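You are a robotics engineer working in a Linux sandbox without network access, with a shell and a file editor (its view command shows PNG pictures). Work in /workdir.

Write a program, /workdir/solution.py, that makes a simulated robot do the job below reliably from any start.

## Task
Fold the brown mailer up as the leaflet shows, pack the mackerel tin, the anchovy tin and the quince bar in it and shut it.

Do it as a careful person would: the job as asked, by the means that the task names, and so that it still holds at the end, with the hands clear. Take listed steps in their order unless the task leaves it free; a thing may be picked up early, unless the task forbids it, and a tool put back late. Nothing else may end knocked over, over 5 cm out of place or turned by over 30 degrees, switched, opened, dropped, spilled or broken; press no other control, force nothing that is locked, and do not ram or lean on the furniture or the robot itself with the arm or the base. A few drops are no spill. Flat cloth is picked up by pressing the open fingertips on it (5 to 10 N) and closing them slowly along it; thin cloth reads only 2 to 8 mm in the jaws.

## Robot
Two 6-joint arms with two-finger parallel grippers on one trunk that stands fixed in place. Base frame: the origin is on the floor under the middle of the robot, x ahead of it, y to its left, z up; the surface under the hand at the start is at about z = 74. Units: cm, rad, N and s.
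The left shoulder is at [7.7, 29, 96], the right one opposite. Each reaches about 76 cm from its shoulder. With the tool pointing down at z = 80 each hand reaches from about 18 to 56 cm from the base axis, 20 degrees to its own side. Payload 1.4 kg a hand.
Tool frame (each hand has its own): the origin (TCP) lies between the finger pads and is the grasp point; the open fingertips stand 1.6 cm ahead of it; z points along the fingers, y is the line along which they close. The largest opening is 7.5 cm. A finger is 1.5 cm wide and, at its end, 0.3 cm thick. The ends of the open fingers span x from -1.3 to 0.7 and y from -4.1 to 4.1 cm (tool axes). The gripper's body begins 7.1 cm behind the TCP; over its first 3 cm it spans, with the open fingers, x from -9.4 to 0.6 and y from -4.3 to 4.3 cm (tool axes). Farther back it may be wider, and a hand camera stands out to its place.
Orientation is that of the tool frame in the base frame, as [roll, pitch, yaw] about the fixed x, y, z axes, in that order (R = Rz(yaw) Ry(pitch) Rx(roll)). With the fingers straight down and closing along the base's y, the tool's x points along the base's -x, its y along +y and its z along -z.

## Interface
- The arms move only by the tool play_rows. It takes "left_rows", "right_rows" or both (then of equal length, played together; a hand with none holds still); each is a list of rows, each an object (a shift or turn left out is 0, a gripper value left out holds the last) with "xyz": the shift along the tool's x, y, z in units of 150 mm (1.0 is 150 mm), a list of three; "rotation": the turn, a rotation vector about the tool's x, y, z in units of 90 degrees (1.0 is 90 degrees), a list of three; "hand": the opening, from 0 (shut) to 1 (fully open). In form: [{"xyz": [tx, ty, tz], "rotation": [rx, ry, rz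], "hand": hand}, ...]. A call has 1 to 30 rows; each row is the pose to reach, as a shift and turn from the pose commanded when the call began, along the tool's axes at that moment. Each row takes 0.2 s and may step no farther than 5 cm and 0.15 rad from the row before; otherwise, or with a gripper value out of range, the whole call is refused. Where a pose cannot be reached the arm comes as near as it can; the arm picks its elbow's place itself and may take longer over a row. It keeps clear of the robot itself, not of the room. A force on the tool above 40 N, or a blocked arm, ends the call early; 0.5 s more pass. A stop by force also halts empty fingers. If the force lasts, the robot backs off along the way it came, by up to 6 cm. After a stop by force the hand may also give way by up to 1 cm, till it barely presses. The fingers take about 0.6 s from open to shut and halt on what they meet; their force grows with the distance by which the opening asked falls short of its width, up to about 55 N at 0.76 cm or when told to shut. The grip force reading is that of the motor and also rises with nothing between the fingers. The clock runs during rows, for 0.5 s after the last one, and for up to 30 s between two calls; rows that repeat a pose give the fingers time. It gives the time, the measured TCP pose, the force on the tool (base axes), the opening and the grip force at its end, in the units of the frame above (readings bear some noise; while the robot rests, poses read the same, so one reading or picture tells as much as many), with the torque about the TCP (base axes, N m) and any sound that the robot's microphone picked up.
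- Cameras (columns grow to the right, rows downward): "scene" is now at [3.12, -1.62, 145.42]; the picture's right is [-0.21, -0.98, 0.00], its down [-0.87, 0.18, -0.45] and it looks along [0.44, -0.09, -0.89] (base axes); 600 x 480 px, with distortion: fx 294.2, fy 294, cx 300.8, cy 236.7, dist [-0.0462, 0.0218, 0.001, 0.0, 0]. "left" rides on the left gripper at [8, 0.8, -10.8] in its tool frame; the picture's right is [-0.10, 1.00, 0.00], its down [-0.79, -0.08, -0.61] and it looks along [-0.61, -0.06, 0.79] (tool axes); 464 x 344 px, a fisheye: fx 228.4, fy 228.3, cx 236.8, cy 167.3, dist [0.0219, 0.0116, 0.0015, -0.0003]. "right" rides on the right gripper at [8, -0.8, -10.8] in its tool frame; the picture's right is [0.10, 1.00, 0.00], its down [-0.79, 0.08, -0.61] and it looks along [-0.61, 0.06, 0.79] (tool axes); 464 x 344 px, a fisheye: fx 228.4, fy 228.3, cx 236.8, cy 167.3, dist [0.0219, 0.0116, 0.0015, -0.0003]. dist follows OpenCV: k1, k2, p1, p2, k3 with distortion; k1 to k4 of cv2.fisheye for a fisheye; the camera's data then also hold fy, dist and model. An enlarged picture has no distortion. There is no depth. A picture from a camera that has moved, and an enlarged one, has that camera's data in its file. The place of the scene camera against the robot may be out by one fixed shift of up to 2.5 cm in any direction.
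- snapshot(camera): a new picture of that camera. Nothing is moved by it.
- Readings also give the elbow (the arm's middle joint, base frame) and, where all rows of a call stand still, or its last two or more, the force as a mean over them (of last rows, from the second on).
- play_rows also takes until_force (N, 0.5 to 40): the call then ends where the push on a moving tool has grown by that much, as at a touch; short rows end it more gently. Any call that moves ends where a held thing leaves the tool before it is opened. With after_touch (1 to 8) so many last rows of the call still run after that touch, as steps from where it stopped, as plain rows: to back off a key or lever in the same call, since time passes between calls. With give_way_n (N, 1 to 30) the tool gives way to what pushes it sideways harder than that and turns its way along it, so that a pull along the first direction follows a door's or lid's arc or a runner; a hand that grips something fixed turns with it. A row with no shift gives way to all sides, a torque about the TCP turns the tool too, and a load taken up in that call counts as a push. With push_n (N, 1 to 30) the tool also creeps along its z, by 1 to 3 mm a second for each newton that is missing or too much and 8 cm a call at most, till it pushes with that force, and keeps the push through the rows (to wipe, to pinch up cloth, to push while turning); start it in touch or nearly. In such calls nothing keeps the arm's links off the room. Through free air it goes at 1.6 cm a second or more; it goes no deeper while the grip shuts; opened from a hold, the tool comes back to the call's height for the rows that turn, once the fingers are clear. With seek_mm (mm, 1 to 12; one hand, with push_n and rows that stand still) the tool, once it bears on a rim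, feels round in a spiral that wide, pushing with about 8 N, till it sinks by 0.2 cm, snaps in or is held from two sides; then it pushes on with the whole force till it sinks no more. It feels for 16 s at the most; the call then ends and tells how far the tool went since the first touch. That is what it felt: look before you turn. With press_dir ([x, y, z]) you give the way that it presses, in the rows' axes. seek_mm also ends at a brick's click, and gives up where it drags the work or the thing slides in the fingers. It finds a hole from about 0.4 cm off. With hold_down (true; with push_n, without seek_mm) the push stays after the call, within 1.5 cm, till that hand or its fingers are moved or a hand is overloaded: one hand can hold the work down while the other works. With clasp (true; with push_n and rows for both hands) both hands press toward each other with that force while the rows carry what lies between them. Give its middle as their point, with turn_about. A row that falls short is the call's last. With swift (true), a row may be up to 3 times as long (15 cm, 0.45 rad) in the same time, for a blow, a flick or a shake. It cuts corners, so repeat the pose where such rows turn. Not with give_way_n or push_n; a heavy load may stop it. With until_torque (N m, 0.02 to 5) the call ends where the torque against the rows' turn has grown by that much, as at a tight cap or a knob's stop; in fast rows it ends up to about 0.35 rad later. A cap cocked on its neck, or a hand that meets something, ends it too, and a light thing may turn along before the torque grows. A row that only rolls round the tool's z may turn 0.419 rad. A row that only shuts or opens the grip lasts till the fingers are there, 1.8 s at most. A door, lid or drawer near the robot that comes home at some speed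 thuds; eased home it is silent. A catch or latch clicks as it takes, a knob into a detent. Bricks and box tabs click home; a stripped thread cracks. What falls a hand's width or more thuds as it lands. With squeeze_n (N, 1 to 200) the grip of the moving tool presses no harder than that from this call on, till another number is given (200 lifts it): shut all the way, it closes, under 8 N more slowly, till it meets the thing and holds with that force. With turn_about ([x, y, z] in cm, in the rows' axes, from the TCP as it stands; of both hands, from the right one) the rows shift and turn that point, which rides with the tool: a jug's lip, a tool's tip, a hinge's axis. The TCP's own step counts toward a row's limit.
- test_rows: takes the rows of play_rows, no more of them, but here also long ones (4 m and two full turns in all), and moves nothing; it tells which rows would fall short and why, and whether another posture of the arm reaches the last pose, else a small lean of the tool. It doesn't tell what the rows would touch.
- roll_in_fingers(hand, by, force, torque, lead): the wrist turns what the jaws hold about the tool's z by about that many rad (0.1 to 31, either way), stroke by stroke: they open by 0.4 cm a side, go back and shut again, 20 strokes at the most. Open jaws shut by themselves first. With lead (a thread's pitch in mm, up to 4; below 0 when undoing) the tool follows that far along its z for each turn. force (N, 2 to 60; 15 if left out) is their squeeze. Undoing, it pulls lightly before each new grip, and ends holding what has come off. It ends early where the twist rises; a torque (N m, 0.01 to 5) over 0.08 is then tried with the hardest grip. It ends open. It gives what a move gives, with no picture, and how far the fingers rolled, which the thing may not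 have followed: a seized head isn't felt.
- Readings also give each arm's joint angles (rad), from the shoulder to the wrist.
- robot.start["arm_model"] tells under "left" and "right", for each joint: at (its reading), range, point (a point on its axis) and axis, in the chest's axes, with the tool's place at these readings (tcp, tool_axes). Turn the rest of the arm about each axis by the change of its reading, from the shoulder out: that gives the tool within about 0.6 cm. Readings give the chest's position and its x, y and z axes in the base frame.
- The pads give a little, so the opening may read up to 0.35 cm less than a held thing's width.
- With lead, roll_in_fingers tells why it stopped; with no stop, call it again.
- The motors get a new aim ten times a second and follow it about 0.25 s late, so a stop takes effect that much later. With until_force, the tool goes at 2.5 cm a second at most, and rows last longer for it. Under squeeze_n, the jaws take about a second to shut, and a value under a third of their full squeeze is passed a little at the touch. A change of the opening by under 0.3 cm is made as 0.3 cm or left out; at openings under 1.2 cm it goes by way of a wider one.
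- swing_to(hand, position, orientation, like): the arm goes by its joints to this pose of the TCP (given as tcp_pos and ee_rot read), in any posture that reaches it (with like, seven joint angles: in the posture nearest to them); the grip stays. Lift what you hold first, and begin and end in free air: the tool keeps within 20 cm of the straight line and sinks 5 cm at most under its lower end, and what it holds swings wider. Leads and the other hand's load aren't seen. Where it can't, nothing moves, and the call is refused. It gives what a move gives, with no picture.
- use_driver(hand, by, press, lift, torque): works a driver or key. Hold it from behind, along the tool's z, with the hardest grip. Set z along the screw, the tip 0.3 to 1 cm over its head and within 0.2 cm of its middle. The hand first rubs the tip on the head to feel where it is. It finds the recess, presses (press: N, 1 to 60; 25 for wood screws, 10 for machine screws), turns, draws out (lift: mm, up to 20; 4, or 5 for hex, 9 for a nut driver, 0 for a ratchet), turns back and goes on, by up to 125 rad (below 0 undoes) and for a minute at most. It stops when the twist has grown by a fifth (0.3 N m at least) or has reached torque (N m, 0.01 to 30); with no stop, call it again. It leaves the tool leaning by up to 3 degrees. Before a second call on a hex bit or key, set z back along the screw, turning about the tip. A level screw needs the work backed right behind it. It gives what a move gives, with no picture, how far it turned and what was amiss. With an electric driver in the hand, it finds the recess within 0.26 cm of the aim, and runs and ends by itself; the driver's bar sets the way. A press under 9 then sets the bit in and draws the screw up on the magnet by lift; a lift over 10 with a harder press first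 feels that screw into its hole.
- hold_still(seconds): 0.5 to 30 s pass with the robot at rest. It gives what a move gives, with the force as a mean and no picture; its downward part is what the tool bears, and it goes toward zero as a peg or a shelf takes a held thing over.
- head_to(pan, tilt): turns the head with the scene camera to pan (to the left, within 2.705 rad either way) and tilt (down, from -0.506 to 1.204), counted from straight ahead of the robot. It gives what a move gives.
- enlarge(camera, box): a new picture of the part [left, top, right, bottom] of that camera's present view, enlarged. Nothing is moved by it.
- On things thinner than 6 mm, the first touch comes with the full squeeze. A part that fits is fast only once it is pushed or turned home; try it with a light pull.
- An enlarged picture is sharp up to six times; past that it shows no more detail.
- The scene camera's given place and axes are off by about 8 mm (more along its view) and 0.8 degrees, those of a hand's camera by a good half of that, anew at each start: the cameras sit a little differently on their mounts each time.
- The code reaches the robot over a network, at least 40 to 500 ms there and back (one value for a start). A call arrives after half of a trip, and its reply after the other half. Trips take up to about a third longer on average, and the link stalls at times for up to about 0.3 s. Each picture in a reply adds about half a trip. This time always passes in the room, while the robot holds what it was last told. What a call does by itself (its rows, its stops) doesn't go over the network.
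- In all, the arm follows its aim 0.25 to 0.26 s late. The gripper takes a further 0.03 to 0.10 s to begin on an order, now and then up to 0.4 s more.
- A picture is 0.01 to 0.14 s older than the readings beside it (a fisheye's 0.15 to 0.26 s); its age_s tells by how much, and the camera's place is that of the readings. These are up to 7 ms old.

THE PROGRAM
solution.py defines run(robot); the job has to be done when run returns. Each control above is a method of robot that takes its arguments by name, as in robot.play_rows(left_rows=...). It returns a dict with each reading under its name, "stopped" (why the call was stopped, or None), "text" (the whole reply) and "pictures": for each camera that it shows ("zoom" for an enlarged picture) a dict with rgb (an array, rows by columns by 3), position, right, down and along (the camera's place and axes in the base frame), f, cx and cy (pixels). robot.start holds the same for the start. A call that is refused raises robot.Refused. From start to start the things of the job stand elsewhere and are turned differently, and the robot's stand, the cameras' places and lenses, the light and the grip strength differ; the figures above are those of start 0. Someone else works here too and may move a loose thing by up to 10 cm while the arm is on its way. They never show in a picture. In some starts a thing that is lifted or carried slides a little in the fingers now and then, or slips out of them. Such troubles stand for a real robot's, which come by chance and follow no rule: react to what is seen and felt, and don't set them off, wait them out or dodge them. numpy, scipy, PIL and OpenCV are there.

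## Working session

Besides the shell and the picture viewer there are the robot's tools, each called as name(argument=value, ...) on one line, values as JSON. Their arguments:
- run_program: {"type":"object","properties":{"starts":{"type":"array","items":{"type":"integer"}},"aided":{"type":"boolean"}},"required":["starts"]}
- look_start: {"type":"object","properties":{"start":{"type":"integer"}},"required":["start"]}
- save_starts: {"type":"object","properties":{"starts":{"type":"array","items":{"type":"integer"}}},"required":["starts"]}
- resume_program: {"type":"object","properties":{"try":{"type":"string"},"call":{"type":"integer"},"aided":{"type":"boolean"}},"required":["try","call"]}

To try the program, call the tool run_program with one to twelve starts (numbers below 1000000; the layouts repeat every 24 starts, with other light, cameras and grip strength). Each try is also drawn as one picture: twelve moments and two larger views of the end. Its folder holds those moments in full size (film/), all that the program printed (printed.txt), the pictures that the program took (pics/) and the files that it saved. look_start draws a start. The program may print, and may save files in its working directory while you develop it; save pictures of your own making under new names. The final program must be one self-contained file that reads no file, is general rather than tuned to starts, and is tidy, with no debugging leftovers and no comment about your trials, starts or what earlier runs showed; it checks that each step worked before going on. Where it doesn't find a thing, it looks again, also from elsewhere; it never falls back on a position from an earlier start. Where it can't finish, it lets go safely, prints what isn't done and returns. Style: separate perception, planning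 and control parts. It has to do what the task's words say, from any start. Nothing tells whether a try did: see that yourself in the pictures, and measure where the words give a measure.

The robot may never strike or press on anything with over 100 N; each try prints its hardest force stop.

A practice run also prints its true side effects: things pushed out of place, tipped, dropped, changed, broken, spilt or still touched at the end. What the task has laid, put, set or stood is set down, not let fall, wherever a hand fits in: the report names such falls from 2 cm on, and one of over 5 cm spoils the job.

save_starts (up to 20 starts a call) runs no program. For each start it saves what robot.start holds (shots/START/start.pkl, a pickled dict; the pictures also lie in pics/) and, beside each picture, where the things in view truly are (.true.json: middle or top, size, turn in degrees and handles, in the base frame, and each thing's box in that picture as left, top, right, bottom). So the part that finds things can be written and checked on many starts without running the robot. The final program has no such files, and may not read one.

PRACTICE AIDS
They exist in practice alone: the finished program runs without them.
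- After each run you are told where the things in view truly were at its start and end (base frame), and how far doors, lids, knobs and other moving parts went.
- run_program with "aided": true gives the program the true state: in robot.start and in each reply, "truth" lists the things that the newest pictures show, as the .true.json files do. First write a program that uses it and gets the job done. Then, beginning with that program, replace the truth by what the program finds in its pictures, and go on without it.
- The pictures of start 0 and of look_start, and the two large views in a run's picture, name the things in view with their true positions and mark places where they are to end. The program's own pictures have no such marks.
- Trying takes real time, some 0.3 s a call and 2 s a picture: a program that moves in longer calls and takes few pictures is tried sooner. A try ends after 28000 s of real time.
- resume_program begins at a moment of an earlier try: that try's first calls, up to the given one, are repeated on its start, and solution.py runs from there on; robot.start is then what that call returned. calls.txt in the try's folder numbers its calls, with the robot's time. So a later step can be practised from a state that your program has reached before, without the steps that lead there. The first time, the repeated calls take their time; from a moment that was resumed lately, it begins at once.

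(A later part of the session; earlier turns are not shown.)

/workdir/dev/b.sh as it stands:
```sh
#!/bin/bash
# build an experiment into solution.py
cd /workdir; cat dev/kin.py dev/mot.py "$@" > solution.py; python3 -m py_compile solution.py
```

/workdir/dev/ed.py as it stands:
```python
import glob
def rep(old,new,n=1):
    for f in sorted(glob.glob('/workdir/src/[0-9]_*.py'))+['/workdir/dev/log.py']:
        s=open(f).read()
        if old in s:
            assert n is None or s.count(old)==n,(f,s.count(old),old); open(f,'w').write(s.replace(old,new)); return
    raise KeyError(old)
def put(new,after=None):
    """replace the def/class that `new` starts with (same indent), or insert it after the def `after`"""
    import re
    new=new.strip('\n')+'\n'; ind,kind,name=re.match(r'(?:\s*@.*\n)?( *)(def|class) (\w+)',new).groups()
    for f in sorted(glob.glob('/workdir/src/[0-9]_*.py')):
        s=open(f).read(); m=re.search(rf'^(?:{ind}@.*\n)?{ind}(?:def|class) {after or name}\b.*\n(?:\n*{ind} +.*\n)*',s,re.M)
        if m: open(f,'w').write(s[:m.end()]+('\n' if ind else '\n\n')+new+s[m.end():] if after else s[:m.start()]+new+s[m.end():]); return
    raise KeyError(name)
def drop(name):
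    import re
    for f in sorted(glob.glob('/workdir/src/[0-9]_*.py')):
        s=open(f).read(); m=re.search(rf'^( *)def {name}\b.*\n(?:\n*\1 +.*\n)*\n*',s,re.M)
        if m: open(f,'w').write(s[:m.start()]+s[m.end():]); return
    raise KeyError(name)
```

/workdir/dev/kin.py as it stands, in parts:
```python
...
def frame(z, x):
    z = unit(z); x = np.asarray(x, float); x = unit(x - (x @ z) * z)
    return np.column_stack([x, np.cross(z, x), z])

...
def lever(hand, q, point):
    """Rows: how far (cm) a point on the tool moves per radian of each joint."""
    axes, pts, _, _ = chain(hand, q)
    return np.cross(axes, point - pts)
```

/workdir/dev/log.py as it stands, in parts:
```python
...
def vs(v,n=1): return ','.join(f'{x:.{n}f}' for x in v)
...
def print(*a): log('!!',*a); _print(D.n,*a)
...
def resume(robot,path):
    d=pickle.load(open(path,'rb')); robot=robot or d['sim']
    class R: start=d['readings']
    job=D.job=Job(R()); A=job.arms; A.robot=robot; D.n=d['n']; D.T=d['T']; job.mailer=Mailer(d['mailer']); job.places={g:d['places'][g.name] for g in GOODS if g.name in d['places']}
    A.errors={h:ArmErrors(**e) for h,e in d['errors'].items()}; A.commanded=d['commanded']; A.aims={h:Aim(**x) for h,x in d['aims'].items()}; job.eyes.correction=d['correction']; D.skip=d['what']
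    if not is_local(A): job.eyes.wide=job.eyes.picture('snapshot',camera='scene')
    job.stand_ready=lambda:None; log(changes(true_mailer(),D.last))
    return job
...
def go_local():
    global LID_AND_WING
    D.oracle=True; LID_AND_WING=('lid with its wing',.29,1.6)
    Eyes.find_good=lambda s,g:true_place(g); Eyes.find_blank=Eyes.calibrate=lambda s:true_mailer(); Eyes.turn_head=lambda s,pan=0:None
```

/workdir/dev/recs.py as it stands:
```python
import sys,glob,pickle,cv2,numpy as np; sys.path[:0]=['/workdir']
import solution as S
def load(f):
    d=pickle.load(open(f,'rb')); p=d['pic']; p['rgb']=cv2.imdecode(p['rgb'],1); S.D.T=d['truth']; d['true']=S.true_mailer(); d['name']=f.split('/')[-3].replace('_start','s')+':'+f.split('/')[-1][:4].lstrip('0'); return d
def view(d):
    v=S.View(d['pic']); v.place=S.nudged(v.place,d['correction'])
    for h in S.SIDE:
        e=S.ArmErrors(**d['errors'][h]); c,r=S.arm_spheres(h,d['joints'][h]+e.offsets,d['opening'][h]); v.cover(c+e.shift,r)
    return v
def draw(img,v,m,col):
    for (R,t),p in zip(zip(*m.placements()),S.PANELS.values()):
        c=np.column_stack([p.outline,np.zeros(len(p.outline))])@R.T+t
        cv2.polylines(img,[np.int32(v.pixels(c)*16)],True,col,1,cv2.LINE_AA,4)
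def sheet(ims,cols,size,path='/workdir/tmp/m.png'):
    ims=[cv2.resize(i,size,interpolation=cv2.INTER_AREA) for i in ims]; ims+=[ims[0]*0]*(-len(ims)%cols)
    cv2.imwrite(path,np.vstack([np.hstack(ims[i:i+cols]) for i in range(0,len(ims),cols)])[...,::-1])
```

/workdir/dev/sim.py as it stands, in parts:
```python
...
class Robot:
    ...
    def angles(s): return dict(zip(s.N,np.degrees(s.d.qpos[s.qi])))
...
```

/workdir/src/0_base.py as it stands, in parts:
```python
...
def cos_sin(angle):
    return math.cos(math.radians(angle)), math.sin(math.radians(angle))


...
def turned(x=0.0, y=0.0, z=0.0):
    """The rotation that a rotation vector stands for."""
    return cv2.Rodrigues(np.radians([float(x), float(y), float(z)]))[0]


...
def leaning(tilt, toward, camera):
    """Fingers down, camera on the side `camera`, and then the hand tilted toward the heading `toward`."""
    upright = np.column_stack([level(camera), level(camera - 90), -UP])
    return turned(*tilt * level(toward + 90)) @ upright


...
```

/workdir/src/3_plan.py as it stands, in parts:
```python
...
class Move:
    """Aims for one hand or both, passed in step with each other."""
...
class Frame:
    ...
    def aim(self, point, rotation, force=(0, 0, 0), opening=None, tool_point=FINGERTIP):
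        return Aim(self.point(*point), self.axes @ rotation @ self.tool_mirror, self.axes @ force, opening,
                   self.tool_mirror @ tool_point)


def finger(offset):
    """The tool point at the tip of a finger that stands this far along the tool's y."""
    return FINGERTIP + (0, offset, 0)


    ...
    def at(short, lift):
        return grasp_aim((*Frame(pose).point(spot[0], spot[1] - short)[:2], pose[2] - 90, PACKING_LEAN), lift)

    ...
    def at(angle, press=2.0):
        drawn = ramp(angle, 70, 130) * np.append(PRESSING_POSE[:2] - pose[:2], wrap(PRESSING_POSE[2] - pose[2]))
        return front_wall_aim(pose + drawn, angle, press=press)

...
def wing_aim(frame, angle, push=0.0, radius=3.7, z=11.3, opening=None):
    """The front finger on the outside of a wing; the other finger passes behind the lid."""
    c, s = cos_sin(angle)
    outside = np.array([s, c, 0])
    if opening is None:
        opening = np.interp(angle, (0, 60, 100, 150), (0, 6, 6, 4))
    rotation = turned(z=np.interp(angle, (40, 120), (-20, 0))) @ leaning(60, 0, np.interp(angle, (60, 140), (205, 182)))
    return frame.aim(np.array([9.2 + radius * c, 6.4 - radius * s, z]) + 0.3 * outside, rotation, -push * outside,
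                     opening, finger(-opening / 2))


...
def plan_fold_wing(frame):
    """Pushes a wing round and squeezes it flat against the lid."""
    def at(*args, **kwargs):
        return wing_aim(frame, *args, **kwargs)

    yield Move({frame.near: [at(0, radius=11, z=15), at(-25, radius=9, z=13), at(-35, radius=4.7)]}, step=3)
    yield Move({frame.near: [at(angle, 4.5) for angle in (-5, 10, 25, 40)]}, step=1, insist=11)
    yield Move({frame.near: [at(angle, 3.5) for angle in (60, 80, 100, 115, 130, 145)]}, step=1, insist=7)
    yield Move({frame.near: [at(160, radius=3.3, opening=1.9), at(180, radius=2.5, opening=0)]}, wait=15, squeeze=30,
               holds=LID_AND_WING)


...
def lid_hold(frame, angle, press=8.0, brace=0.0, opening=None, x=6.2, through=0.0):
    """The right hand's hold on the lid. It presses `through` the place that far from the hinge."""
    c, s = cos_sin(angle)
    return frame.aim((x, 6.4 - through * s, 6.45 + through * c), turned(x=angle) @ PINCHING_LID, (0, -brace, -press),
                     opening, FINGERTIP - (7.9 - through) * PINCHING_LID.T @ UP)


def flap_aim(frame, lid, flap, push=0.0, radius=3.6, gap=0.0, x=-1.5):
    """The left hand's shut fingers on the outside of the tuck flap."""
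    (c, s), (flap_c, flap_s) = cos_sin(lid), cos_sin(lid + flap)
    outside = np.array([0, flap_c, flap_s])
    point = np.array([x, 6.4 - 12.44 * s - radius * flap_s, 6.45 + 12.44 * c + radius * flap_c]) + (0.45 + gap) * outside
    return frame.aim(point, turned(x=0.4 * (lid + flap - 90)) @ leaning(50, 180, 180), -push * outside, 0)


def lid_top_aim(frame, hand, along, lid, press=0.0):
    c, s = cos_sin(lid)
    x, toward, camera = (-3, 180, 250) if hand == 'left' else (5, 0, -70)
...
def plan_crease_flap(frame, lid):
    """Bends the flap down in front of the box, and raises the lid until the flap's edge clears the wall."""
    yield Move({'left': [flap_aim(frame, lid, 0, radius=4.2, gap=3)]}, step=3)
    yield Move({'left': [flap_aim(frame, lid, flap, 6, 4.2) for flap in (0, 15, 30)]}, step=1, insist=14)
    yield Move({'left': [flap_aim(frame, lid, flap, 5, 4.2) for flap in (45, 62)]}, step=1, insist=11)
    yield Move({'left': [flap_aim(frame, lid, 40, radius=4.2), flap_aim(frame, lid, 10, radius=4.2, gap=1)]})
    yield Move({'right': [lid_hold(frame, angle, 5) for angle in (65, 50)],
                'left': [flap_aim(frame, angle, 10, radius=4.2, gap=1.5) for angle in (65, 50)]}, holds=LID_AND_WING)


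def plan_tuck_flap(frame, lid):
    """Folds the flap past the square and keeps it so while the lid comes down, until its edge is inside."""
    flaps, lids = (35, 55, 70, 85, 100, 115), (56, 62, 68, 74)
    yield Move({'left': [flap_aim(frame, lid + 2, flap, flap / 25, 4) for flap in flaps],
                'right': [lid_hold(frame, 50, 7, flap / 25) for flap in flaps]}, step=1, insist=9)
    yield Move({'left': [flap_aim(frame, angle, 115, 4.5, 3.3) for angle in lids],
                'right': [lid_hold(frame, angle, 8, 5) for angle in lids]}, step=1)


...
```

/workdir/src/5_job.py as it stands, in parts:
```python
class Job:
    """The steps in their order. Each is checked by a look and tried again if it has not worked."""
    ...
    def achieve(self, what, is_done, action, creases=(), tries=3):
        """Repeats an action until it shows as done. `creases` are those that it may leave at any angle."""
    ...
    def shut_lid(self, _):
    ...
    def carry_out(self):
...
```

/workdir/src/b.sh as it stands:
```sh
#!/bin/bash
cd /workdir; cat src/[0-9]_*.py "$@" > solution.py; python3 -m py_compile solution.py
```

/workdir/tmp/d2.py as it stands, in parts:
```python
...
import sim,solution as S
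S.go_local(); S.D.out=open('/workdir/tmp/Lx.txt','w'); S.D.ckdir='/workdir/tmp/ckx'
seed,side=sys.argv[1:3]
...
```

```bash
cd /workdir && ls dev tmp | tr '\n' ' ' | cut -c1-1500; echo; cat dev/many.sh; wc dev/*.py; ls runs/086_start50 runs/086_start50/pics | tr '\n' ' ' | cut -c1-100;  ls runs/086_start50/rec | tail -12 | tr '\n' ' '
```

```text
dev: b.sh e1.py e2.py e3.py e4.py e5.py ed.py kin.py lg loc.py log.py many.sh mock.py model.py mont.py mot.py recs.py s1.py s2.py s3.py s4.py sim.py util.py view.py  tmp: 082_start23.pkl 082_start34.pkl 082_start5.pkl L0.txt L1.txt L10.txt L11.txt L12.txt L13.txt L14.txt L15.txt L16.txt L17.txt L18.txt L19.txt L2.txt L20.txt L21.txt L22.txt L23.txt L3.txt L4.txt L5.txt L6.txt L7.txt L8.txt L9.txt Lx.txt a.png all.txt c1.py c2.py c3.py c4.py c5.py c6.py ck0 ck1 ck10 ck11 ck12 ck13 ck14 ck15 ck16 ck17 ck18 ck19 ck2 ck20 ck21 ck22 ck23 ck3 ck4 ck5 ck6 ck7 ck8 ck9 d1.py d2.py d3.py d4.py fitc.py geo.py idk.py lay.py leaf.png m.png m0.png m1.png o0 o0.txt o1.txt o10.txt o11.txt o12.txt o13.txt o14.txt o15.txt o16.txt o17.txt o18.txt o19.txt o2.txt o20.txt o21.txt o22.txt o23.txt o3.txt o4.txt o5.txt o6.txt o7.txt o8.txt o9.txt plate.py rect.png rect.py rect2.py summ.py t.py t1.py t2.py t3.py top.py 

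#!/bin/bash
# dev/many.sh "seeds" args...
cd /workdir; src/b.sh dev/log.py || exit; export OMP_NUM_THREADS=1; S=$1; shift
echo $S | tr ' ' '\n' | xargs -P2 -I{} sh -c "python3 dev/loc.py {} $* > tmp/o{}.txt 2>&1"; for s in $S; do grep -v "backing off\|folded, packed" tmp/o$s.txt | awk '{l[NR]=$0} END{for(i=1;i<=NR;i++) if(i<=2||i>NR-2) print l[i]}' | cut -c1-150; done
    6    27   420 dev/e1.py
    4    18   283 dev/e2.py
   18    53  1109 dev/e3.py
   28    76  1500 dev/e4.py
   13    29   777 dev/e5.py
   21    90  1173 dev/ed.py
  105   878  4846 dev/kin.py
   14    91  1220 dev/loc.py
  108   540  7359 dev/log.py
   36   143  2131 dev/mock.py
   23   212  1514 dev/model.py
   12    30   632 dev/mont.py
   93   748  5506 dev/mot.py
   16    53  1054 dev/recs.py
  125   444  8392 dev/s1.py
   24    78  1511 dev/s2.py
   38   114  2536 dev/s3.py
   73   230  5361 dev/s4.py
  181  1150 16462 dev/sim.py
   65   280  4107 dev/util.py
   42   251  2047 dev/view.py
 1045  5535 69940 total
runs/086_start50: calls.txt film film.png log.txt pics printed.txt rec solution.py  runs/086_start50
ck172.pkl ck184.pkl ck195.pkl ck217.pkl ck228.pkl ck244.pkl ck271.pkl ck290.pkl ck309.pkl ck322.pkl ck4.pkl ck61.pkl 
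```

```bash
cd /workdir && cat dev/loc.py; grep -n -i -E "peak|break|M0|friction|def " dev/sim.py | cut -c1-260
```

```text
"""python3 dev/loc.py seed [err=.3] [from=step_words] [to=step words] [film=az,el,scale] [only=regex]: job in the local sim, log in tmp/L<seed>.txt"""
import sys,time,glob,re; sys.path[:0]=['/workdir','/workdir/dev']
import sim,solution as S
seed=int(sys.argv[1]); o=dict(a.split('=') for a in sys.argv[2:]); err=float(o.get('err',.3)); D=S.D
S.go_local(); D.noise=err/.3; D.rng=S.np.random.default_rng(seed); D.out=open(f'/workdir/tmp/L{seed}.txt','w'); D.ckdir=f'/workdir/tmp/ck{seed}'; D.until=o.get('to','').replace('_',' '); t=time.time()
S._print=lambda *a:print(seed,*[str(x)[:130] for x in a],flush=True)
if 'film' in o: az,el,sc=map(float,o['film'].split(',')); D.film=dict(az=az,el=el,scale=sc,size=(300,240))
if 'from' in o: job=S.resume(None,glob.glob(f"{D.ckdir}/*{o['from']}*")[0]); r=job.arms.robot
else: r=sim.Robot(seed,err=err); S.keep(r.start); job=S.Job(r)
try: job.carry_out()
except S.Done: pass
print(seed,f'{r.d.time:.0f}s worst {r.worst:.0f}',S.changes(S.true_mailer(),{n:{'top':80,'ner':99}.get(n[-3:],90) for n in S.CREASES}))
if D.film:
    tags=[l for l in open(D.out.name) if l[0].isdigit()]; r.frames=[f for f,l in zip(r.frames,tags) if re.search(o.get('only',''),l)][:12]; r.film(cols=4)
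9:def v(a,k=.01): return ' '.join(f'{x*k:.6g}' for x in np.ravel(a))
10:def layout(n):
18:def collision_outline(n):
28:def build(rng,mu):
30:    def mesh(name,pts): assets.append(f'<mesh name="{name}" vertex="{v(pts)}"/>'); return f'type="mesh" mesh="{name}" name="{name}"'
31:    def panel(n):
33:        j='<freejoint name="box"/>' if not par else f'<joint name="{n}" axis="{ax[0]} {ax[1]} 0" armature="3e-5" damping="{.00025*hinge_len(n)}" solreffriction=".004 1" solimpfriction=".999 .9999 .001" range="-175 178" solreflimit=".004 1" solimplimit=".99 
35:        return f'<body name="{n}" pos="{v([pt[0]-pp[0],pt[1]-pp[1],0])}">{j}<geom {g} density="170" friction=".45" rgba=".8 .63 .42 1"/>'+''.join(panel(c) for c in PANELS if PANELS[c][0]==n)+'</body>'
36:    def arm(h):
38:        J=lambda i,ax,ref=0:f'<joint name="{h}{i}" axis="{v(ax,1)}" ref="{ref}" armature="{.03 if i<3 else .003}" damping="{5 if i<3 else .7}" frictionloss="{fr[i]}" solreffriction=".004 1" solimpfriction=".999 .9999 .001"/>'
45:            for nm,P in(('tip',tip),('mid',mid)): F+=f'<geom {mesh(f"{h} {nm}{k}",np.array(P)*[1,k,1])} {G} mass=".02" friction="{mu}" priority="1"/>'
57:    for n,(sz,m,col) in ITEMS.items(): W+=f'<body name="{n}"><freejoint name="{n}"/><geom name="{n}" type="box" size="{v(sz,.005)}" mass="{m}" friction=".45" rgba="{v(col,1/255)} 1"/></body>'
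60:<geom name="table" type="plane" pos="0 0 .74" size="2 2 .1" friction=".5" group="3"/><geom name="plate" type="box" pos="0 0 .87" size=".208 .5 .004" group="3"/>{W}</worldbody>
62:def hinge_len(n): return 20 if n in('front','back') else 18 if n in('lid','flap') else 5.8 if n.endswith('ear') else 11.7 if n.endswith('wing') else 13.1 if n.endswith('top') else 12.3 if n.endswith('inner') else 12.8
66:    def __init__(s,seed=0,pose=None,bent={},err=1.,items=None,latched=()):
87:    def creases(s):
95:        m.jnt_stiffness[s.ji]=k; m.qpos_spring[s.qi]=np.radians(ref); m.dof_frictionloss[s.di]=s.len*.0011
96:    def force(s,h):
99:    def run(s,T,to={},g={}):
113:    def angles(s): return dict(zip(s.N,np.degrees(s.d.qpos[s.qi])))
114:    def place(s,n):
116:    def reply(s,text='',stopped=None):
125:    def play_rows(s,squeeze_n=None,**k):
152:    def swing_to(s,hand,position,orientation,**k):
156:    def hold_still(s,seconds): s.run(seconds); return s.reply()
157:    def snapshot(s,**k): return s.reply()
159:    def touched(s,least=.3,now=False):
162:    def view(s,tag='',az=200,el=35,at=None,scale=9,size=(400,320)):
180:    def film(s,path='/workdir/tmp/m.png',cols=4):
```

```bash
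cd /workdir && cat > tmp/v.py <<'E'
from recs import *
fs=sorted(glob.glob('runs/086_start50/rec/*_mailer.pkl'))
ims=[]
for f in fs:
    n=int(f.split('/')[-1][:4])
    if 320<=n<=354:
        d=load(f); ims.append(d['pic']['rgb'].copy()); print(n)
sheet(ims,2,(500,400))
E
./py tmp/v.py
```

```text
322
335
341
353
```

View /workdir/tmp/m.png

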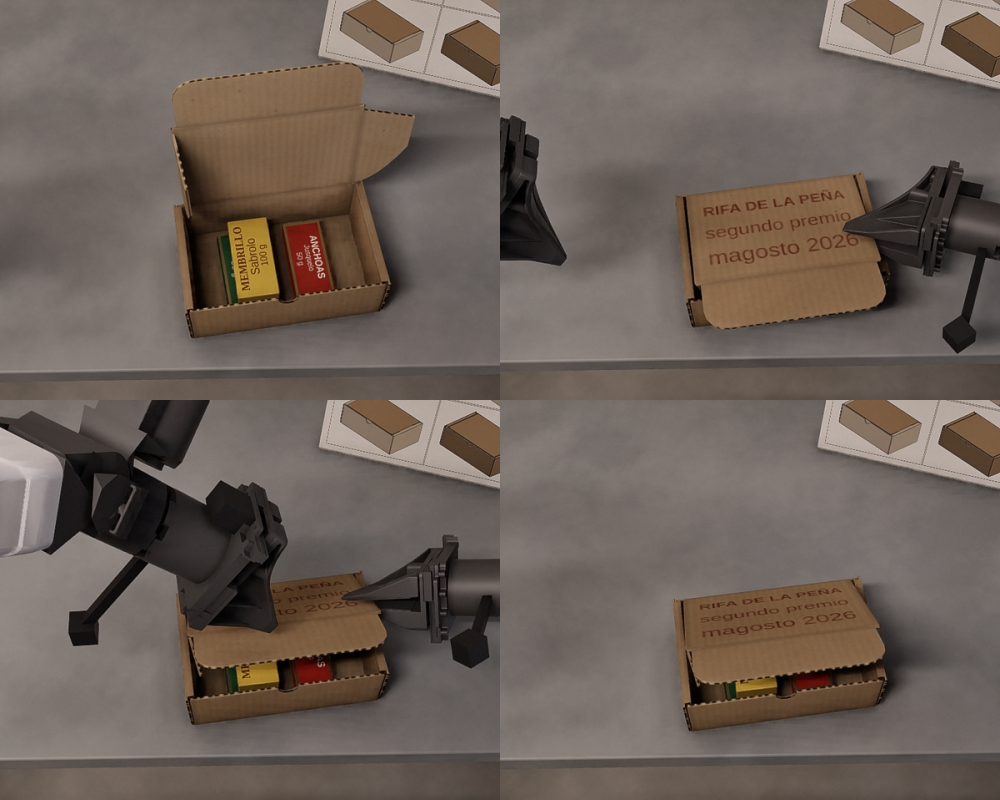

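```bash
cd /workdir && sed -n '40,47p;63,112p' dev/sim.py | cut -c1-330; dev/lg 086_start55 409 419 200; dev/lg 086_start61 393 403 200
```

```text
        F=''
        for k in(1,-1):
            tip=[(.5,0,1.6),(-.6,0,1.6),(.5,.25,1.6),(-.6,.25,1.6),(.6,0,-1.4),(-3.5,0,-1.4),(.6,.75,-1.4),(-3.5,.5,-1.4)]
            mid=[(.6,0,-1.4),(-3.5,0,-1.4),(.6,.75,-1.4),(-3.5,.5,-1.4),(.6,0.1,-5.6),(.6,2.3,-5.6),(-7.5,.1,-5.6),(-7.5,1.6,-5.6)]
            F+=f'<body name="{h}f{k}" gravcomp="1"><joint name="{h}f{k}" type="slide" axis="0 {k} 0" range="0 .0376" armature="1" damping="150"/>'
            for nm,P in(('tip',tip),('mid',mid)): F+=f'<geom {mesh(f"{h} {nm}{k}",np.array(P)*[1,k,1])} {G} mass=".02" friction="{mu}" priority="1"/>'
            F+=f'<geom name="{h} root{k}" type="box" pos="{v([-4.35,k*1.25,-6.35])}" size="{v([4.95,1.15,.75])}" {G} mass=".02"/></body>'
        act.append(f'<position name="{h}g" joint="{h}f1" kp="29000" forcerange="-110 110"/>')
class Robot:
    local=True; gap=.5
    class Refused(Exception): pass
    def __init__(s,seed=0,pose=None,bent={},err=1.,items=None,latched=()):
        rng=s.rng=np.random.default_rng(seed); s.mu=rng.uniform(.66,.9) if err else .7
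        s.m=m=mujoco.MjModel.from_xml_string(build(rng,s.mu)); s.d=d=mujoco.MjData(m); s.err={}
        for h in SIDE:
            e=rng.normal(0,.2,3)*err; r=unit(rng.normal(size=3))*math.radians(rng.uniform(2,5))*err; s.err[h]=(e,r)
            m.body(h).pos[:]+=e/100; m.body(h).quat[:]=np.roll(Rot.from_rotvec(r).as_quat(),1)
        L=layout(seed); L.update(items or {})
        if pose is not None: L['brown mailer']=pose
        for n,p in L.items():
            a=math.radians(p[2])/2; d.joint('box' if n=='brown mailer' else n).qpos[:]=[p[0]/100,p[1]/100,.74+(ITEMS[n][0][2]/200+sum(p[3:])/100 if n in ITEMS else .0015),math.cos(a),0,0,math.sin(a)]
        s.N=list(TRUE); s.ji=np.array([m.joint(n).id for n in s.N]); s.qi=m.jnt_qposadr[s.ji]; s.di=m.jnt_dofadr[s.ji]
        s.len=np.array([hinge_len(n) for n in s.N])*(rng.uniform(.8,1.25) if err else 1)
        s.keep=np.array([.58 if PANELS[n][2][0] else .52 for n in s.N])+(rng.uniform(-.02,.02) if err else 0)
        s.hi=np.zeros(len(s.N)); s.lo=s.hi.copy(); s.set=s.hi.copy(); s.latched=set(latched); s.sound=''
        for n,(top,now) in bent.items(): i=s.N.index(n); s.hi[i]=max(top,0); s.lo[i]=min(top,0); s.set[i]=np.sign(top)*s.keep[i]*(abs(top)-11); d.qpos[s.qi[i]]=math.radians(now)
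        s.qa={h:np.array([m.joint(f'{h}{i}').qposadr[0] for i in range(6)]) for h in SIDE}; s.ca={h:m.actuator(h+'0').id for h in SIDE}
        s.cmd={h:(np.array([28,32*SIDE[h],97.]),frame([0,0,-1],[-1,0,0])) for h in SIDE}; s.q={h:ik(h,*s.cmd[h]) for h in SIDE}; s.g={h:1. for h in SIDE}
        for h in SIDE:
            d.qpos[s.qa[h]]=s.q[h]; d.ctrl[s.ca[h]+6]=.0375
            for k in(1,-1): d.joint(f'{h}f{k}').qpos=.0375
        s.hits={}; s.frames=[]; s.worst=0; s.run(.5); s.start=s.reply()
    def creases(s):
        m=s.m; a=np.degrees(s.d.qpos[s.qi]); s.hi=np.maximum(s.hi,a); s.lo=np.minimum(s.lo,a)
        top=np.maximum(np.maximum(s.hi,-s.lo),11); el=top-s.keep*(top-11); s.set=np.clip(s.set,a-el,a+el)
        M=s.len*(1.+.3*np.exp(-(top-11)/25))/100; k=M/np.radians(el); ref=s.set.copy()
        for h in SIDE:
            i=[s.N.index(f'{h} {p}') for p in('outer','top','inner')]
            if h not in s.latched and abs(a[i[0]]-90)<5 and a[i[1]]>70 and abs(a[i].sum()-270)<5: s.latched.add(h); s.sound='heard: click, click'
            if h in s.latched: k[i]=3; ref[i]=(89.6,80.5,99)
        m.jnt_stiffness[s.ji]=k; m.qpos_spring[s.qi]=np.radians(ref); m.dof_frictionloss[s.di]=s.len*.0011
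    def force(s,h):
        q=s.d.qpos[s.qa[h]]; J=lever(h,q,fk(h,q)[0])/100; A=np.hstack([J,chain(h,q)[0]])
        return -np.linalg.solve(A,np.array([80,80,80,10,10,10])*(s.d.ctrl[s.ca[h]:s.ca[h]+6]-q)-np.array([5,5,5,.7,.7,.7])*s.d.qvel[s.m.jnt_dofadr[[s.m.joint(f'{h}{i}').id for i in range(6)]]])[:3]
    def run(s,T,to={},g={}):
        n=max(1,round(T/.02)); q0=dict(s.q); d=s.d
        s.g.update(g)
        for i in range(1,n+1):
            for h in SIDE:
                c=s.ca[h]; d.ctrl[c:c+6]=q0[h]+(to.get(h,q0[h])-q0[h])*i/n; d.ctrl[c+6]+=min(.00125,max(-.00125 if d.ctrl[c+6]>.005 else -.0003,(s.g[h]*.0375 if s.g[h]>0 else -.0015)-d.ctrl[c+6]))
            s.creases(); mujoco.mj_step(s.m,d,10)
        s.q.update(to); f=np.zeros(6); now={}
        for i,c in enumerate(d.contact):
            a,b=s.m.geom(c.geom1),s.m.geom(c.geom2)
            if a.name=='table' and b.contype[0]==1: continue
            mujoco.mj_contactForce(s.m,d,i,f); k=tuple(x.name for x in sorted((a,b),key=lambda x:-x.contype[0])); now[k]=now.get(k,0)+f[0]
        s.now=now
        for k,x in now.items(): s.hits[k]=max(s.hits.get(k,0),x)
410 lower_lid3 Ld=77 |r 6.4,0.6,7.0 d0.2,-0.1,-0.8 w0.54
413 crease_flap1 Tk=21 |l -1.4,-9.5,8.6
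414 crease_flap2 Tk=7 |l -0.5,-6.0,9.2 d1.0,2.9,2.8
415 crease_flap3 |l -1.8,-10.0,10.3 d-0.3,-0.2,-0.8
416 crease_flap4 box 42.9,-0.2,-84 Ld=52 |r 6.3,6.1,5.6 d0.2,-0.3,-0.9 w0.54 |l -1.3,-6.2,18.2
418 tuck_flap0 Ld=57 Tk=18 |l -0.5,-2.3,13.5 d0.9,2.6,3.5 |r 6.2,5.5,4.9 d-0.0,-1.0,-1.5 w0.58
419 tuck_flap1 box 42.5,-0.1,-85 Ld=75 Tk=7 |l -1.3,-2.5,9.3 d-0.0,2.7,2.8 |r 6.0,5.8,4.9 d-0.2,-1.1,-1.5 w0.58
394 lower_lid3 Ld=77 |r 6.6,0.3,7.2 d0.3,-0.1,-0.6 w0.55
397 crease_flap1 Tk=23 |l -1.4,-9.6,8.6
398 crease_flap2 Tk=8 |l -0.1,-6.2,9.4 d1.4,2.7,2.9
400 crease_flap4 box 42.3,0.3,-82 Ld=52 |r 6.5,6.0,5.8 d0.3,-0.3,-0.7 w0.55 |l -1.3,-5.9,18.3
402 tuck_flap0 Ld=57 Tk=20 |l -0.3,-2.6,13.2 d1.0,2.4,3.2 |r 6.5,5.4,5.1 d0.2,-1.0,-1.4 w0.62
403 tuck_flap1 Ld=76 Tk=8 |l -1.0,-2.8,9.3 d0.1,2.7,2.8 |r 6.3,5.7,5.1 d0.0,-0.9,-1.3 w0.6
```

```bash
cd /workdir
python - <<'E'
s=open('dev/loc.py').read()
s=s.replace("try: job.carry_out()","""if 'mu' in o:
    for n in('tip','mid'):
        for k in(1,-1): r.m.geom(f'left {n}{k}').friction[0]=float(o['mu'])
if 'stiff' in o: r.len[r.N.index('flap')]=float(o['stiff'])
if 'off' in o: job.arms.errors['left'].shift=job.arms.errors['left'].shift+S.np.array(eval(o['off']))
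if 'once' in o: S.Job.achieve.__globals__['_achieve'].__defaults__=((),1)
try: job.carry_out()""")
open('dev/loc.py','w').write(s)
E
ls tmp/ck9; time dev/many.sh "9 16" from=shut_the mu=.4 stiff=20 once=1; dev/lg 9 0 999 190 | grep -E "flap"
```

```text
ckfold_the_left_ears_in.pkl
ckfold_the_left_wing.pkl
ckfold_the_right_ears_in.pkl
cklay_the_blank_ready.pkl
cklift_the_left_wall.pkl
cklift_the_right_wall.pkl
cklock_the_left_wall.pkl
cklock_the_right_wall.pkl
ckmeasure_the_arms.pkl
ckpack_the_anchovy_tin.pkl
ckpack_the_mackerel_tin.pkl
ckpack_the_quince_bar.pkl
ckraise_the_back_wall.pkl
ckraise_the_front_wall.pkl
ckshut_the_lid.pkl
ckturn_the_box.pkl
9 295 Stopped: could not shut the lid. Not done: shutting the lid.
9 572s worst 30 box 41.6,0.8,-82 Ld=52 Tk=10 lw=96 rw=99 
16 537s worst 28 box 42.6,-0.4,-82 F=85 lw=94 rw=97 
277 crease_flap0 |l -2.0,-9.5,13.8 d-0.3,-0.6,-0.2
279 crease_flap1 Ld=80 Tk=25 rw=175 |l -2.9,-10.9,7.7 d-1.1,-1.0,-1.2
280 crease_flap2 Tk=22 |l -0.7,-8.1,8.6 d1.1,0.9,1.8
281 crease_flap3 Ld=77 Tk=13 rw=178 |l -2.1,-10.1,10.6 d-0.3,-0.2,-0.7
282 crease_flap4 Ld=52 |r 7.6,6.3,6.1 d1.1,0.3,-0.3 w0.31 |l -1.5,-6.2,18.3
284 tuck_flap0 box 41.5,0.2,-81 B=85 Ld=58 Tk=21 |l 0.1,-2.6,14.4 d1.6,2.4,5.0 |r 7.6,6.9,6.0 d1.4,0.5,-0.4 w0.33   l.body>flap:11
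285 tuck_flap1 Ld=79 Tk=10 m:41.8,3.6,1.3,-173 a:41.4,-3.5,1.2,-177 q:41.9,4.3,3.2,8 |l 0.1,-4.0,10.1 d1.4,1.7,3.6 |r 7.5,7.0,6.1 d1.1,0.7,-0.4 w0.32   l.body>flap:8
286 press_lid_home0 box 41.7,0.7,-81 B=91 Ld=73 |l -2.7,-3.6,12.2 |r 7.4,6.4,6.1 d0.7,0.2,-0.3 w0.31   l.body>flap:5
real	0m14.499s
user	0m24.089s
sys	0m0.176s
```

```bash
cd /workdir && cat > tmp/f1.py <<'E'
"""flap part of the closing over friction / stiffness / offsets"""
import sys,time,glob,pickle,io,copy,os; sys.path[:0]=['/workdir','/workdir/dev']
import sim,solution as S,numpy as np
from multiprocessing import Pool
D=S.D; S.go_local(); S._print=lambda *a:None
SEEDS=[9,16,2,7,8,11,23,5,4,1]
def one(i):
    rng=np.random.default_rng(i); seed=SEEDS[i%10]; D.noise=1.; D.rng=rng; D.out=open(f'/workdir/tmp/Lf{i}.txt','w'); D.ckdir='/tmp/ckx'; D.last={}
    job=S.resume(None,f'/workdir/tmp/ck{seed}/ckshut_the_lid.pkl'); r=job.arms.robot; mu=rng.uniform(.25,.8); st=rng.uniform(14,24); off=rng.normal(0,.25,3)-(0,0,.3)
    for n in('tip','mid'):
        for k in(1,-1): r.m.geom(f'left {n}{k}').friction[0]=mu
    r.len[r.N.index('flap')]=st; r.len[r.N.index('lid')]=st; job.arms.errors['left'].shift=job.arms.errors['left'].shift+off; r.worst=0; D.skip=None; job.unsure=()
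    try: job.shut_lid(0); e=''
    except S.Mishap as m: e=str(m)[:60]
    a=r.angles(); ok=a['lid']>85 and a['flap']>80
    return ok,f"{i} mu{mu:.2f} st{st:.0f} off{S.vs(off)} lid {a['lid']:.0f} flap {a['flap']:.0f} max {r.hi[r.N.index('flap')]:.0f} {e}"
if __name__=='__main__':
    R=Pool(2).map(one,eval(sys.argv[1]),1); print(sum(r[0] for r in R),'of',len(R),' max:',*[r[1].split('max ')[1].split()[0] for r in R]); [print(r[1]) for r in R if not r[0]]
E
cat > tmp/e.py <<'E'
from ed import *
put('''
def flap_aim(frame, lid, flap, push=0.0, radius=3.6, gap=0.0, x=-1.5):
    """The left hand's shut fingers on the outside of the tuck flap. They push a little toward its
    edge, for a fingertip that slips toward the crease loses its lever."""
    (c, s), (flap_c, flap_s) = cos_sin(lid), cos_sin(lid + flap)
    along, outside = np.array([0, -flap_s, flap_c]), np.array([0, flap_c, flap_s])
    point = np.array([x, 6.4 - 12.44 * s, 6.45 + 12.44 * c]) + radius * along + (0.45 + gap) * outside
    return frame.aim(point, turned(x=np.interp(lid + flap, (135, 189), (0, 35))) @ leaning(50, 180, 180),
                     push * (0.3 * along - outside), 0)
''')
rep('''    yield Move({'left': [flap_aim(frame, lid, flap, 6, 4.2) for flap in (0, 15, 30)]}, step=1, insist=14)
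    yield Move({'left': [flap_aim(frame, lid, flap, 5, 4.2) for flap in (45, 62)]}, step=1, insist=11)
''','''    for flap in (15, 30, 45, 62):
        yield Move({'left': [flap_aim(frame, lid, flap, 6, 4.2)]}, step=1, insist=11)
''')
rep('''    flaps, lids = (35, 55, 70, 85, 100, 115), (56, 62, 68, 74)
    yield Move({'left': [flap_aim(frame, lid + 2, flap, flap / 25, 4) for flap in flaps],
                'right': [lid_hold(frame, 50, 7, flap / 25) for flap in flaps]}, step=1, insist=9)
''','''    for flap, push in ((35, 1), (55, 5), (70, 6), (85, 6), (100, 6), (115, 6)):
        yield Move({'left': [flap_aim(frame, lid + 2, flap, push, 4)], 'right': [lid_hold(frame, 50, 7, flap / 25)]},
                   step=1, insist=push + 3)
    lids = (56, 62, 68, 74)
''')
E
./py tmp/e.py; src/b.sh dev/log.py; export OMP_NUM_THREADS=1; time python tmp/f1.py "range(20)"
```

```text
15 of 20  max: 113 113 2 2 113 113 113 109 109 129 113 113 2 2 2 113 113 113 118 119
2 mu0.39 st17 off-0.1,-0.6,0.1 lid 5 flap -0 max 2 the right fingers stand 0 cm apart, which does not fit the l
3 mu0.30 st16 off0.1,-0.1,-0.4 lid 5 flap -0 max 2 the right fingers stand 0 cm apart, which does not fit the l
12 mu0.39 st23 off0.2,0.2,0.1 lid 1 flap -0 max 2 the right fingers stand 0 cm apart, which does not fit the l
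13 mu0.73 st23 off0.2,0.0,0.0 lid 1 flap -0 max 2 the right fingers stand 0 cm apart, which does not fit the l
14 mu0.71 st18 off-0.4,-0.7,-0.4 lid -2 flap -0 max 2 the left fingers stand 0 cm apart, which does not fit the fr
real	1m54.195s
user	3m38.359s
sys	0m0.129s
```

```bash
cd /workdir && dev/lg f2 0 999 170 | head -9; dev/lg f3 0 999 170 | head -3; dev/lg f14 0 999 170 | head -5; echo; dev/lg f0 0 999 190 | grep -E "flap|home"; ls -la --time-style=+%H:%M tmp/ck{9,16,2,7,8}/ckshut*
```

```text
box 41.9,-1.0,-81 F=88 B=86 lfe=90 lbe=90 lw=93 lo=90 lt=81 li=99 rfe=90 rbe=90 ro=90 rt=81 ri=99
308 hold_packed_box0 m:42.4,1.8,1.3,-173 a:43.4,-4.9,1.2,-168 q:42.4,2.2,3.2,8 |l -3.4,-6.3,4.8 w2.37
309 hold_packed_box1 F=91 |l -3.3,-6.6,4.8 w0.26
310 hold_packed_box2 |l -3.3,-6.6,4.8 w0.26
311 fold_wing0 |r 12.1,9.5,11.1
312 fold_wing1 B=91 Ld=8 rw=26 |r 11.9,4.8,10.7 d-0.0,0.4,-0.6 w3.95
313 fold_wing2 box 42.2,-0.7,-79 rw=20 |r 8.5,5.7,12.2 d2.0,2.2,0.9 w4.15   l.knob>flap:1 r.root-1>r.wing:9
314 fold_wing3 box 42.3,-0.4,-78 Ld=5 m:42.6,2.5,1.3,-170 a:44.0,-4.1,1.2,-165 q:42.6,2.9,3.2,11 |r 8.6,6.2,12.2 d1.3,1.0,0.9   r.root-1>r.wing:7
box 41.2,-0.1,-79 F=90 B=90 lfe=90 lbe=90 lw=96 lo=90 lt=81 li=99 rfe=90 rbe=90 ro=90 rt=81 ri=99
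253 hold_packed_box0 m:41.8,3.1,1.3,13 a:42.0,-4.2,1.2,14 q:41.5,3.4,3.2,12 |l -2.9,-6.5,4.8 w2.37
254 hold_packed_box1 box 41.3,-0.0,-78 |l -2.8,-6.4,4.9 d0.4,0.0,0.5 w0.26
box 42.6,-0.4,-80 F=89 B=90 lfe=90 lbe=90 lw=96 lo=90 lt=81 li=99 rfe=90 rbe=90 ro=90 rt=81 ri=99
262 hold_packed_box0 m:42.2,2.4,1.3,-174 a:43.3,-4.3,1.2,8 q:42.2,2.7,3.2,9 |l -3.4,-5.6,6.3 d0.1,0.5,1.9 w2.37
263 hold_packed_box1 |l -3.3,-6.5,6.3 d0.2,-0.5,1.9

277 crease_flap0 |l -1.8,-9.3,13.9 d-0.3,-0.5,-0.1
279 crease_flap1 Tk=8 |l -2.7,-10.9,9.1 d-1.1,-1.2,-1.0
280 crease_flap2 Ld=80 Tk=17 |l -2.7,-11.0,8.0 d-1.2,-1.2,-0.9
281 crease_flap3 Tk=32 |l -2.7,-10.6,6.9 d-1.2,-1.2,-1.0
282 crease_flap4 Tk=49 |l -2.7,-9.9,5.8 d-1.1,-1.2,-1.1
283 crease_flap5 Tk=26 |l -1.8,-9.8,10.9 d-0.3,-0.2,-0.5
284 crease_flap6 B=86 Ld=55 |r 7.5,6.7,6.1 d1.3,0.3,-0.3 w0.31 |l -1.5,-5.9,17.8
288 tuck_flap0 box 41.4,0.2,-80 B=89 Tk=40 |l -1.1,-7.8,14.2 |r 7.4,6.4,6.1 d0.8,0.1,-0.3 w0.32
289 tuck_flap1 Ld=53 Tk=58 |l -1.1,-7.7,12.8 |r 7.4,6.4,6.1 d0.8,0.1,-0.3 w0.33
290 tuck_flap2 Tk=74 |l -1.1,-7.1,11.7 |r 7.4,6.4,6.1 d0.8,0.1,-0.3 w0.32
291 tuck_flap3 Tk=88 |l -1.1,-6.4,10.9 d0.0,0.4,0.4 |r 7.4,6.4,6.1 d0.8,0.1,-0.3 w0.32
292 tuck_flap4 Tk=105 |l -1.1,-5.4,10.1 d0.0,0.6,0.3 |r 7.4,6.4,6.1 d0.8,0.1,-0.3 w0.31
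293 tuck_flap5 Tk=113 |l -1.1,-4.9,9.9 |r 7.4,6.4,6.1 d0.8,0.1,-0.3 w0.32
294 tuck_flap6 F=87 Ld=72 Tk=110 m:41.6,3.6,1.3,-172 a:41.3,-3.5,1.2,-176 q:41.7,4.3,3.2,8 |l -1.4,-5.9,5.8 d-0.5,-0.2,-0.7 |r 7.2,6.3,6.1 w0.32
295 press_lid_home0 box 41.4,0.5,-81 Tk=97 |l -2.2,-3.8,12.5 |r 7.2,6.4,6.1 w0.31
296 press_lid_home1 |l -2.5,4.4,9.1
297 press_lid_home2 |l -2.7,4.3,7.3
298 press_lid_home3 rw=99 |r 15.5,6.1,5.8 d-0.2,-0.4,-0.6 w1.47 |l -2.9,4.3,7.2
299 press_lid_home4 |r 5.6,-3.3,12.7
300 press_lid_home5 Ld=90 Tk=89 |r 6.3,-3.6,6.5 |l -2.9,4.4,6.4 d-0.6,-0.0,-0.3
301 press_lid_home6 |l -5.8,4.2,12.0 d-0.0,-0.1,-0.7
302 press_lid_home7 |r 9.2,-3.8,12.1
-rw-r--r-- 1 agent agent 657980 03:45 tmp/ck16/ckshut_the_lid.pkl
-rw-r--r-- 1 agent agent 658005 03:02 tmp/ck2/ckshut_the_lid.pkl
-rw-r--r-- 1 agent agent 661200 03:02 tmp/ck7/ckshut_the_lid.pkl
-rw-r--r-- 1 agent agent 654761 03:03 tmp/ck8/ckshut_the_lid.pkl
-rw-r--r-- 1 agent agent 670894 03:45 tmp/ck9/ckshut_the_lid.pkl
```

```bash
cd /workdir && grep -h "fold_wing[12]" runs/086_start*/log.txt | sed 's/ [maq]:[^ ]*//g' | cut -c1-130; grep -h "fold_wing[12]" tmp/Lf{3,12,13,0,1}.txt | sed 's/ [maq]:[^ ]*//g' | cut -c1-150
```

```text
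314 fold_wing1 box 40.5,0.9,-88 z0.2 t-2 F=91 B=91 Ld=7 lw=38 |l -12.0,3.9,10.7 d0.1,-0.6,-0.6 w3.94 
315 fold_wing2 box 40.5,0.9,-88 Ld=-3 lw=144 |l -6.4,4.9,11.6 d-0.3,0.7,0.3 w4.18 
327 fold_wing1 box 41.7,0.1,-80 z0.2 t-2 Ld=9 rw=31 |r 12.4,3.8,10.4 d0.2,-0.5,-0.9 w3.92 
328 fold_wing2 box 41.7,0.1,-80 Ld=-4 rw=141 |r 6.9,4.4,11.6 d0.5,0.4,0.3 w4.25 
390 fold_wing1 Ld=8 lw=33 |l -12.2,4.1,10.7 d-0.0,-0.4,-0.6 w3.94 
391 fold_wing2 Ld=-4 lw=148 |l -6.5,4.8,11.8 d-0.4,0.5,0.5 w4.18 
403 fold_wing1 box 42.8,-0.4,-82 z0.2 t-2 Ld=9 rw=36 |r 11.7,3.9,10.5 d-0.3,-0.5,-0.8 w4.01 
404 fold_wing2 box 42.8,-0.4,-82 Ld=-3 rw=137 |r 6.3,4.5,11.8 d0.2,0.4,0.5 w4.18 
374 fold_wing1 box 40.8,0.6,-89 z0.2 t-2 Ld=8 lw=37 |l -12.2,3.8,10.8 d-0.0,-0.5,-0.5 w3.93 
375 fold_wing2 box 40.8,0.6,-89 Ld=-4 lw=142 |l -6.6,4.6,11.8 d-0.4,0.7,0.5 w4.21 
387 fold_wing1 box 42.1,0.1,-80 z0.2 t-2 Ld=9 rw=36 |r 12.0,3.7,10.7 d-0.2,-0.5,-0.6 w4.0 
388 fold_wing2 box 42.1,0.1,-80 Ld=-4 rw=138 |r 6.7,4.5,11.9 d0.4,0.5,0.6 w4.23 
359 fold_wing1 box 40.5,0.2,-92 z0.2 t-2 Ld=8 lw=32 |l -12.4,3.8,10.6 d-0.2,-0.5,-0.7 w3.94 
360 fold_wing2 box 40.4,0.3,-92 Ld=-4 lw=146 |l -6.7,4.6,11.7 d-0.5,0.5,0.4 w4.26 
372 fold_wing1 box 42.1,0.0,-81 z0.1 t-2 Ld=8 rw=36 |r 12.1,3.7,10.5 d-0.1,-0.5,-0.8 w3.96 
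373 fold_wing2 box 42.1,0.0,-81 Ld=-4 rw=140 |r 6.9,4.8,11.8 d0.5,0.8,0.5 w4.18 
257 fold_wing1 box 41.1,-0.1,-79 z0.3 t-2 Ld=10 rw=22 |r 12.1,4.5,10.8 w3.95   
258 fold_wing2 rw=18 |r 8.3,5.6,12.2 d1.6,1.8,0.9 w4.15   l.knob>flap:2 r.root-1>r.wing:9
312 fold_wing1 F=91 B=91 Ld=6 rw=27 |r 11.8,4.8,10.9 w3.95   
313 fold_wing2 box 41.9,-0.7,-79 rw=22 |r 8.5,6.1,12.1 d2.0,2.3,0.8 w4.14   r.root-1>r.wing:8
257 fold_wing1 box 41.1,-0.2,-79 z0.3 t-2 Ld=6 rw=24 |r 12.1,4.6,11.0 w3.94   
258 fold_wing2 rw=20 |r 8.3,5.9,12.3 d1.7,1.9,1.0 w4.15   r.root-1>r.wing:8
268 fold_wing1 box 41.1,-0.9,-81 z0.2 t-2 Ld=8 rw=24 |r 12.2,4.6,10.9 w3.95   
269 fold_wing2 box 41.4,-0.6,-80 B=88 Ld=-2 rw=121 |r 8.0,4.6,10.9 d1.6,0.9,-0.4 w4.17   
267 fold_wing1 Ld=4 rw=27 |r 12.2,4.8,10.8 w3.95   
268 fold_wing2 B=86 Ld=-2 rw=127 |r 7.7,5.0,11.1 d1.5,0.8,-0.2 w4.17   
```

```bash
cd /workdir && cat > tmp/e.py <<'E'
from ed import *
rep('''    outside = np.array([s, c, 0])
    if opening is None:''','''    along, outside = np.array([c, -s, 0]), np.array([s, c, 0])
    if opening is None:''')
rep('''    return frame.aim(np.array([9.2 + radius * c, 6.4 - radius * s, z]) + 0.3 * outside, rotation, -push * outside,
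                     opening, finger(-opening / 2))''','''    return frame.aim((9.2, 6.4, z) + radius * along + 0.3 * outside, rotation, push * (0.2 * along - outside),
                     opening, finger(-opening / 2))''')
rep('''    yield Move({frame.near: [at(angle, 3.5) for angle in (60, 80, 100, 115, 130, 145)]}, step=1, insist=7)
''','''    for angles, push in (((60,), 4.2), ((80,), 4), ((100, 115, 130, 145), 3.5)):
        yield Move({frame.near: [at(angle, push) for angle in angles]}, step=1, insist=7)
''')
E
./py tmp/e.py; src/b.sh dev/log.py; export OMP_NUM_THREADS=1; time python tmp/f1.py "range(40)"; grep -h "fold_wing[1234]" tmp/Lf{3,0}.txt | sed 's/ [maq]:[^ ]*//g' | cut -c1-150
```

```text
37 of 40  max: 113 113 123 112 113 112 113 110 110 129 113 113 114 107 2 113 113 113 118 119 113 113 128 112 2 113 113 113 118 120 113 113 115 103 110 113 113 113 120 123
14 mu0.71 st18 off-0.4,-0.7,-0.4 lid -2 flap -0 max 2 the left fingers stand 0 cm apart, which does not fit the fr
24 mu0.43 st18 off-0.3,-0.0,-0.4 lid -2 flap -0 max 2 the left fingers stand 0 cm apart, which does not fit the fr
33 mu0.49 st20 off0.1,0.0,-0.7 lid 50 flap 50 max 103 
257 fold_wing1 box 41.1,-0.1,-79 z0.3 t-2 Ld=11 rw=21 |r 12.2,4.5,10.8 w3.94   
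260 fold_wing2 rw=49 |r 11.3,3.5,10.7 d0.1,-0.2,-0.6 w5.95   
262 fold_wing3 Ld=5 rw=70 |r 10.4,3.1,10.7 d0.2,0.1,-0.6 w5.96   
263 fold_wing4 box 41.4,0.4,-76 Ld=-0 rw=111 |r 8.5,4.2,10.7 d1.4,0.8,-0.6 w4.17   
268 fold_wing1 box 41.1,-0.9,-81 z0.2 t-2 Ld=8 rw=24 |r 12.3,4.5,10.8 w3.94   
269 fold_wing2 rw=46 |r 11.6,3.7,10.8 d0.6,0.2,-0.5 w5.95   
270 fold_wing3 Ld=3 rw=74 |r 10.3,3.1,10.8 d0.5,0.1,-0.5 w5.96   
271 fold_wing4 box 41.4,-0.6,-80 Ld=-2 rw=125 |r 7.8,4.4,10.9 d1.4,0.8,-0.4 w4.17   
real	4m14.524s
user	8m20.374s
sys	0m0.193s
```

```bash
cd /workdir && dev/lg f33 0 999 170 | grep -E "tuck|home[05]" | sed 's/ [maq]:[^ ]*//g'; dev/lg f9 0 999 170 | grep -E "tuck_flap[56]|home[05]" | sed 's/ [maq]:[^ ]*//g'; grep -h "hold_packed_box0" runs/086*/log.txt | sed 's/ [maq]:[^ ]*//g' | cut -c1-100 | grep -v "d[0-9-]" 
```

```text
278 tuck_flap0 box 41.1,2.0,-78 Tk=21 |l -0.8,-7.6,15.1 |r 7.6,6.4,6.0 d1.1,0.1,-0.5 w0.3
279 tuck_flap1 Tk=32 |l -0.8,-7.9,14.1 d0.3,-0.6,0.4 |r 7.6,6.3,5.9 d1.0,0.0,-0.6 w0.34
280 tuck_flap2 Ld=55 Tk=45 |l -0.8,-7.9,12.9 d0.3,-0.9,0.3 |r 7.7,6.4,5.8 d1.0,0.1,-0.7 w0.36
281 tuck_flap3 Tk=61 |l -0.8,-7.4,11.9 d0.3,-1.0,0.2 |r 7.7,6.5,5.9 d1.0,0.2,-0.6 w0.33
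282 tuck_flap4 Tk=85 |l -0.8,-6.3,10.7 d0.2,-0.7,-0.4 |r 7.7,6.6,5.9 d1.0,0.3,-0.5 w0.31
283 tuck_flap5 Tk=102 |l -0.8,-5.4,10.0 d0.1,-0.6,-0.5 |r 7.6,6.6,5.9 d0.9,0.3,-0.5 w0.3
284 tuck_flap6 box 41.3,2.5,-81 F=91 Ld=73 Tk=92 |l -0.4,-6.9,6.1 d0.2,-1.1,-0.5 |r 7.4,6.5,6.0 d0.6,0.2,-0.4 w0.31
285 press_lid_home0 Tk=59 |l -1.6,-4.4,12.6 d0.5,-0.7,0.3 |r 7.4,6.5,6.0 d0.6,0.3,-0.4 w0.3
290 press_lid_home5 Ld=87 Tk=46 lw=94 |r 6.4,-3.6,7.1 d0.4,0.1,0.5 |l -2.5,3.7,6.2 d-0.3,-0.5,-0.5
286 tuck_flap5 Tk=129 |l -1.3,-4.1,10.7 d0.0,0.5,0.4 |r 7.0,6.4,5.8 d0.8,-0.2,-0.6 w0.33
287 tuck_flap6 Ld=74 Tk=120 |l -1.3,-5.5,6.3 |r 6.8,6.7,5.9 d0.6,0.1,-0.5 w0.33
288 press_lid_home0 box 41.7,0.3,-81 F=85 Tk=98 |l -2.5,-3.8,12.2 |r 6.7,6.6,6.0 d0.4,-0.0,-0.5 w0.33
293 press_lid_home5 Ld=90 Tk=89 |r 6.0,-3.4,6.7 |l -3.2,4.5,6.8
310 hold_packed_box0 |r 3.5,-6.3,4.5 w2.39 
323 hold_packed_box0 |l -3.2,-6.1,4.8 w2.43 
386 hold_packed_box0 |r 3.1,-6.2,4.8 w2.41 
399 hold_packed_box0 |l -3.3,-6.2,4.8 w2.45 
355 hold_packed_box0 |r 3.3,-6.0,4.8 w2.4 
```

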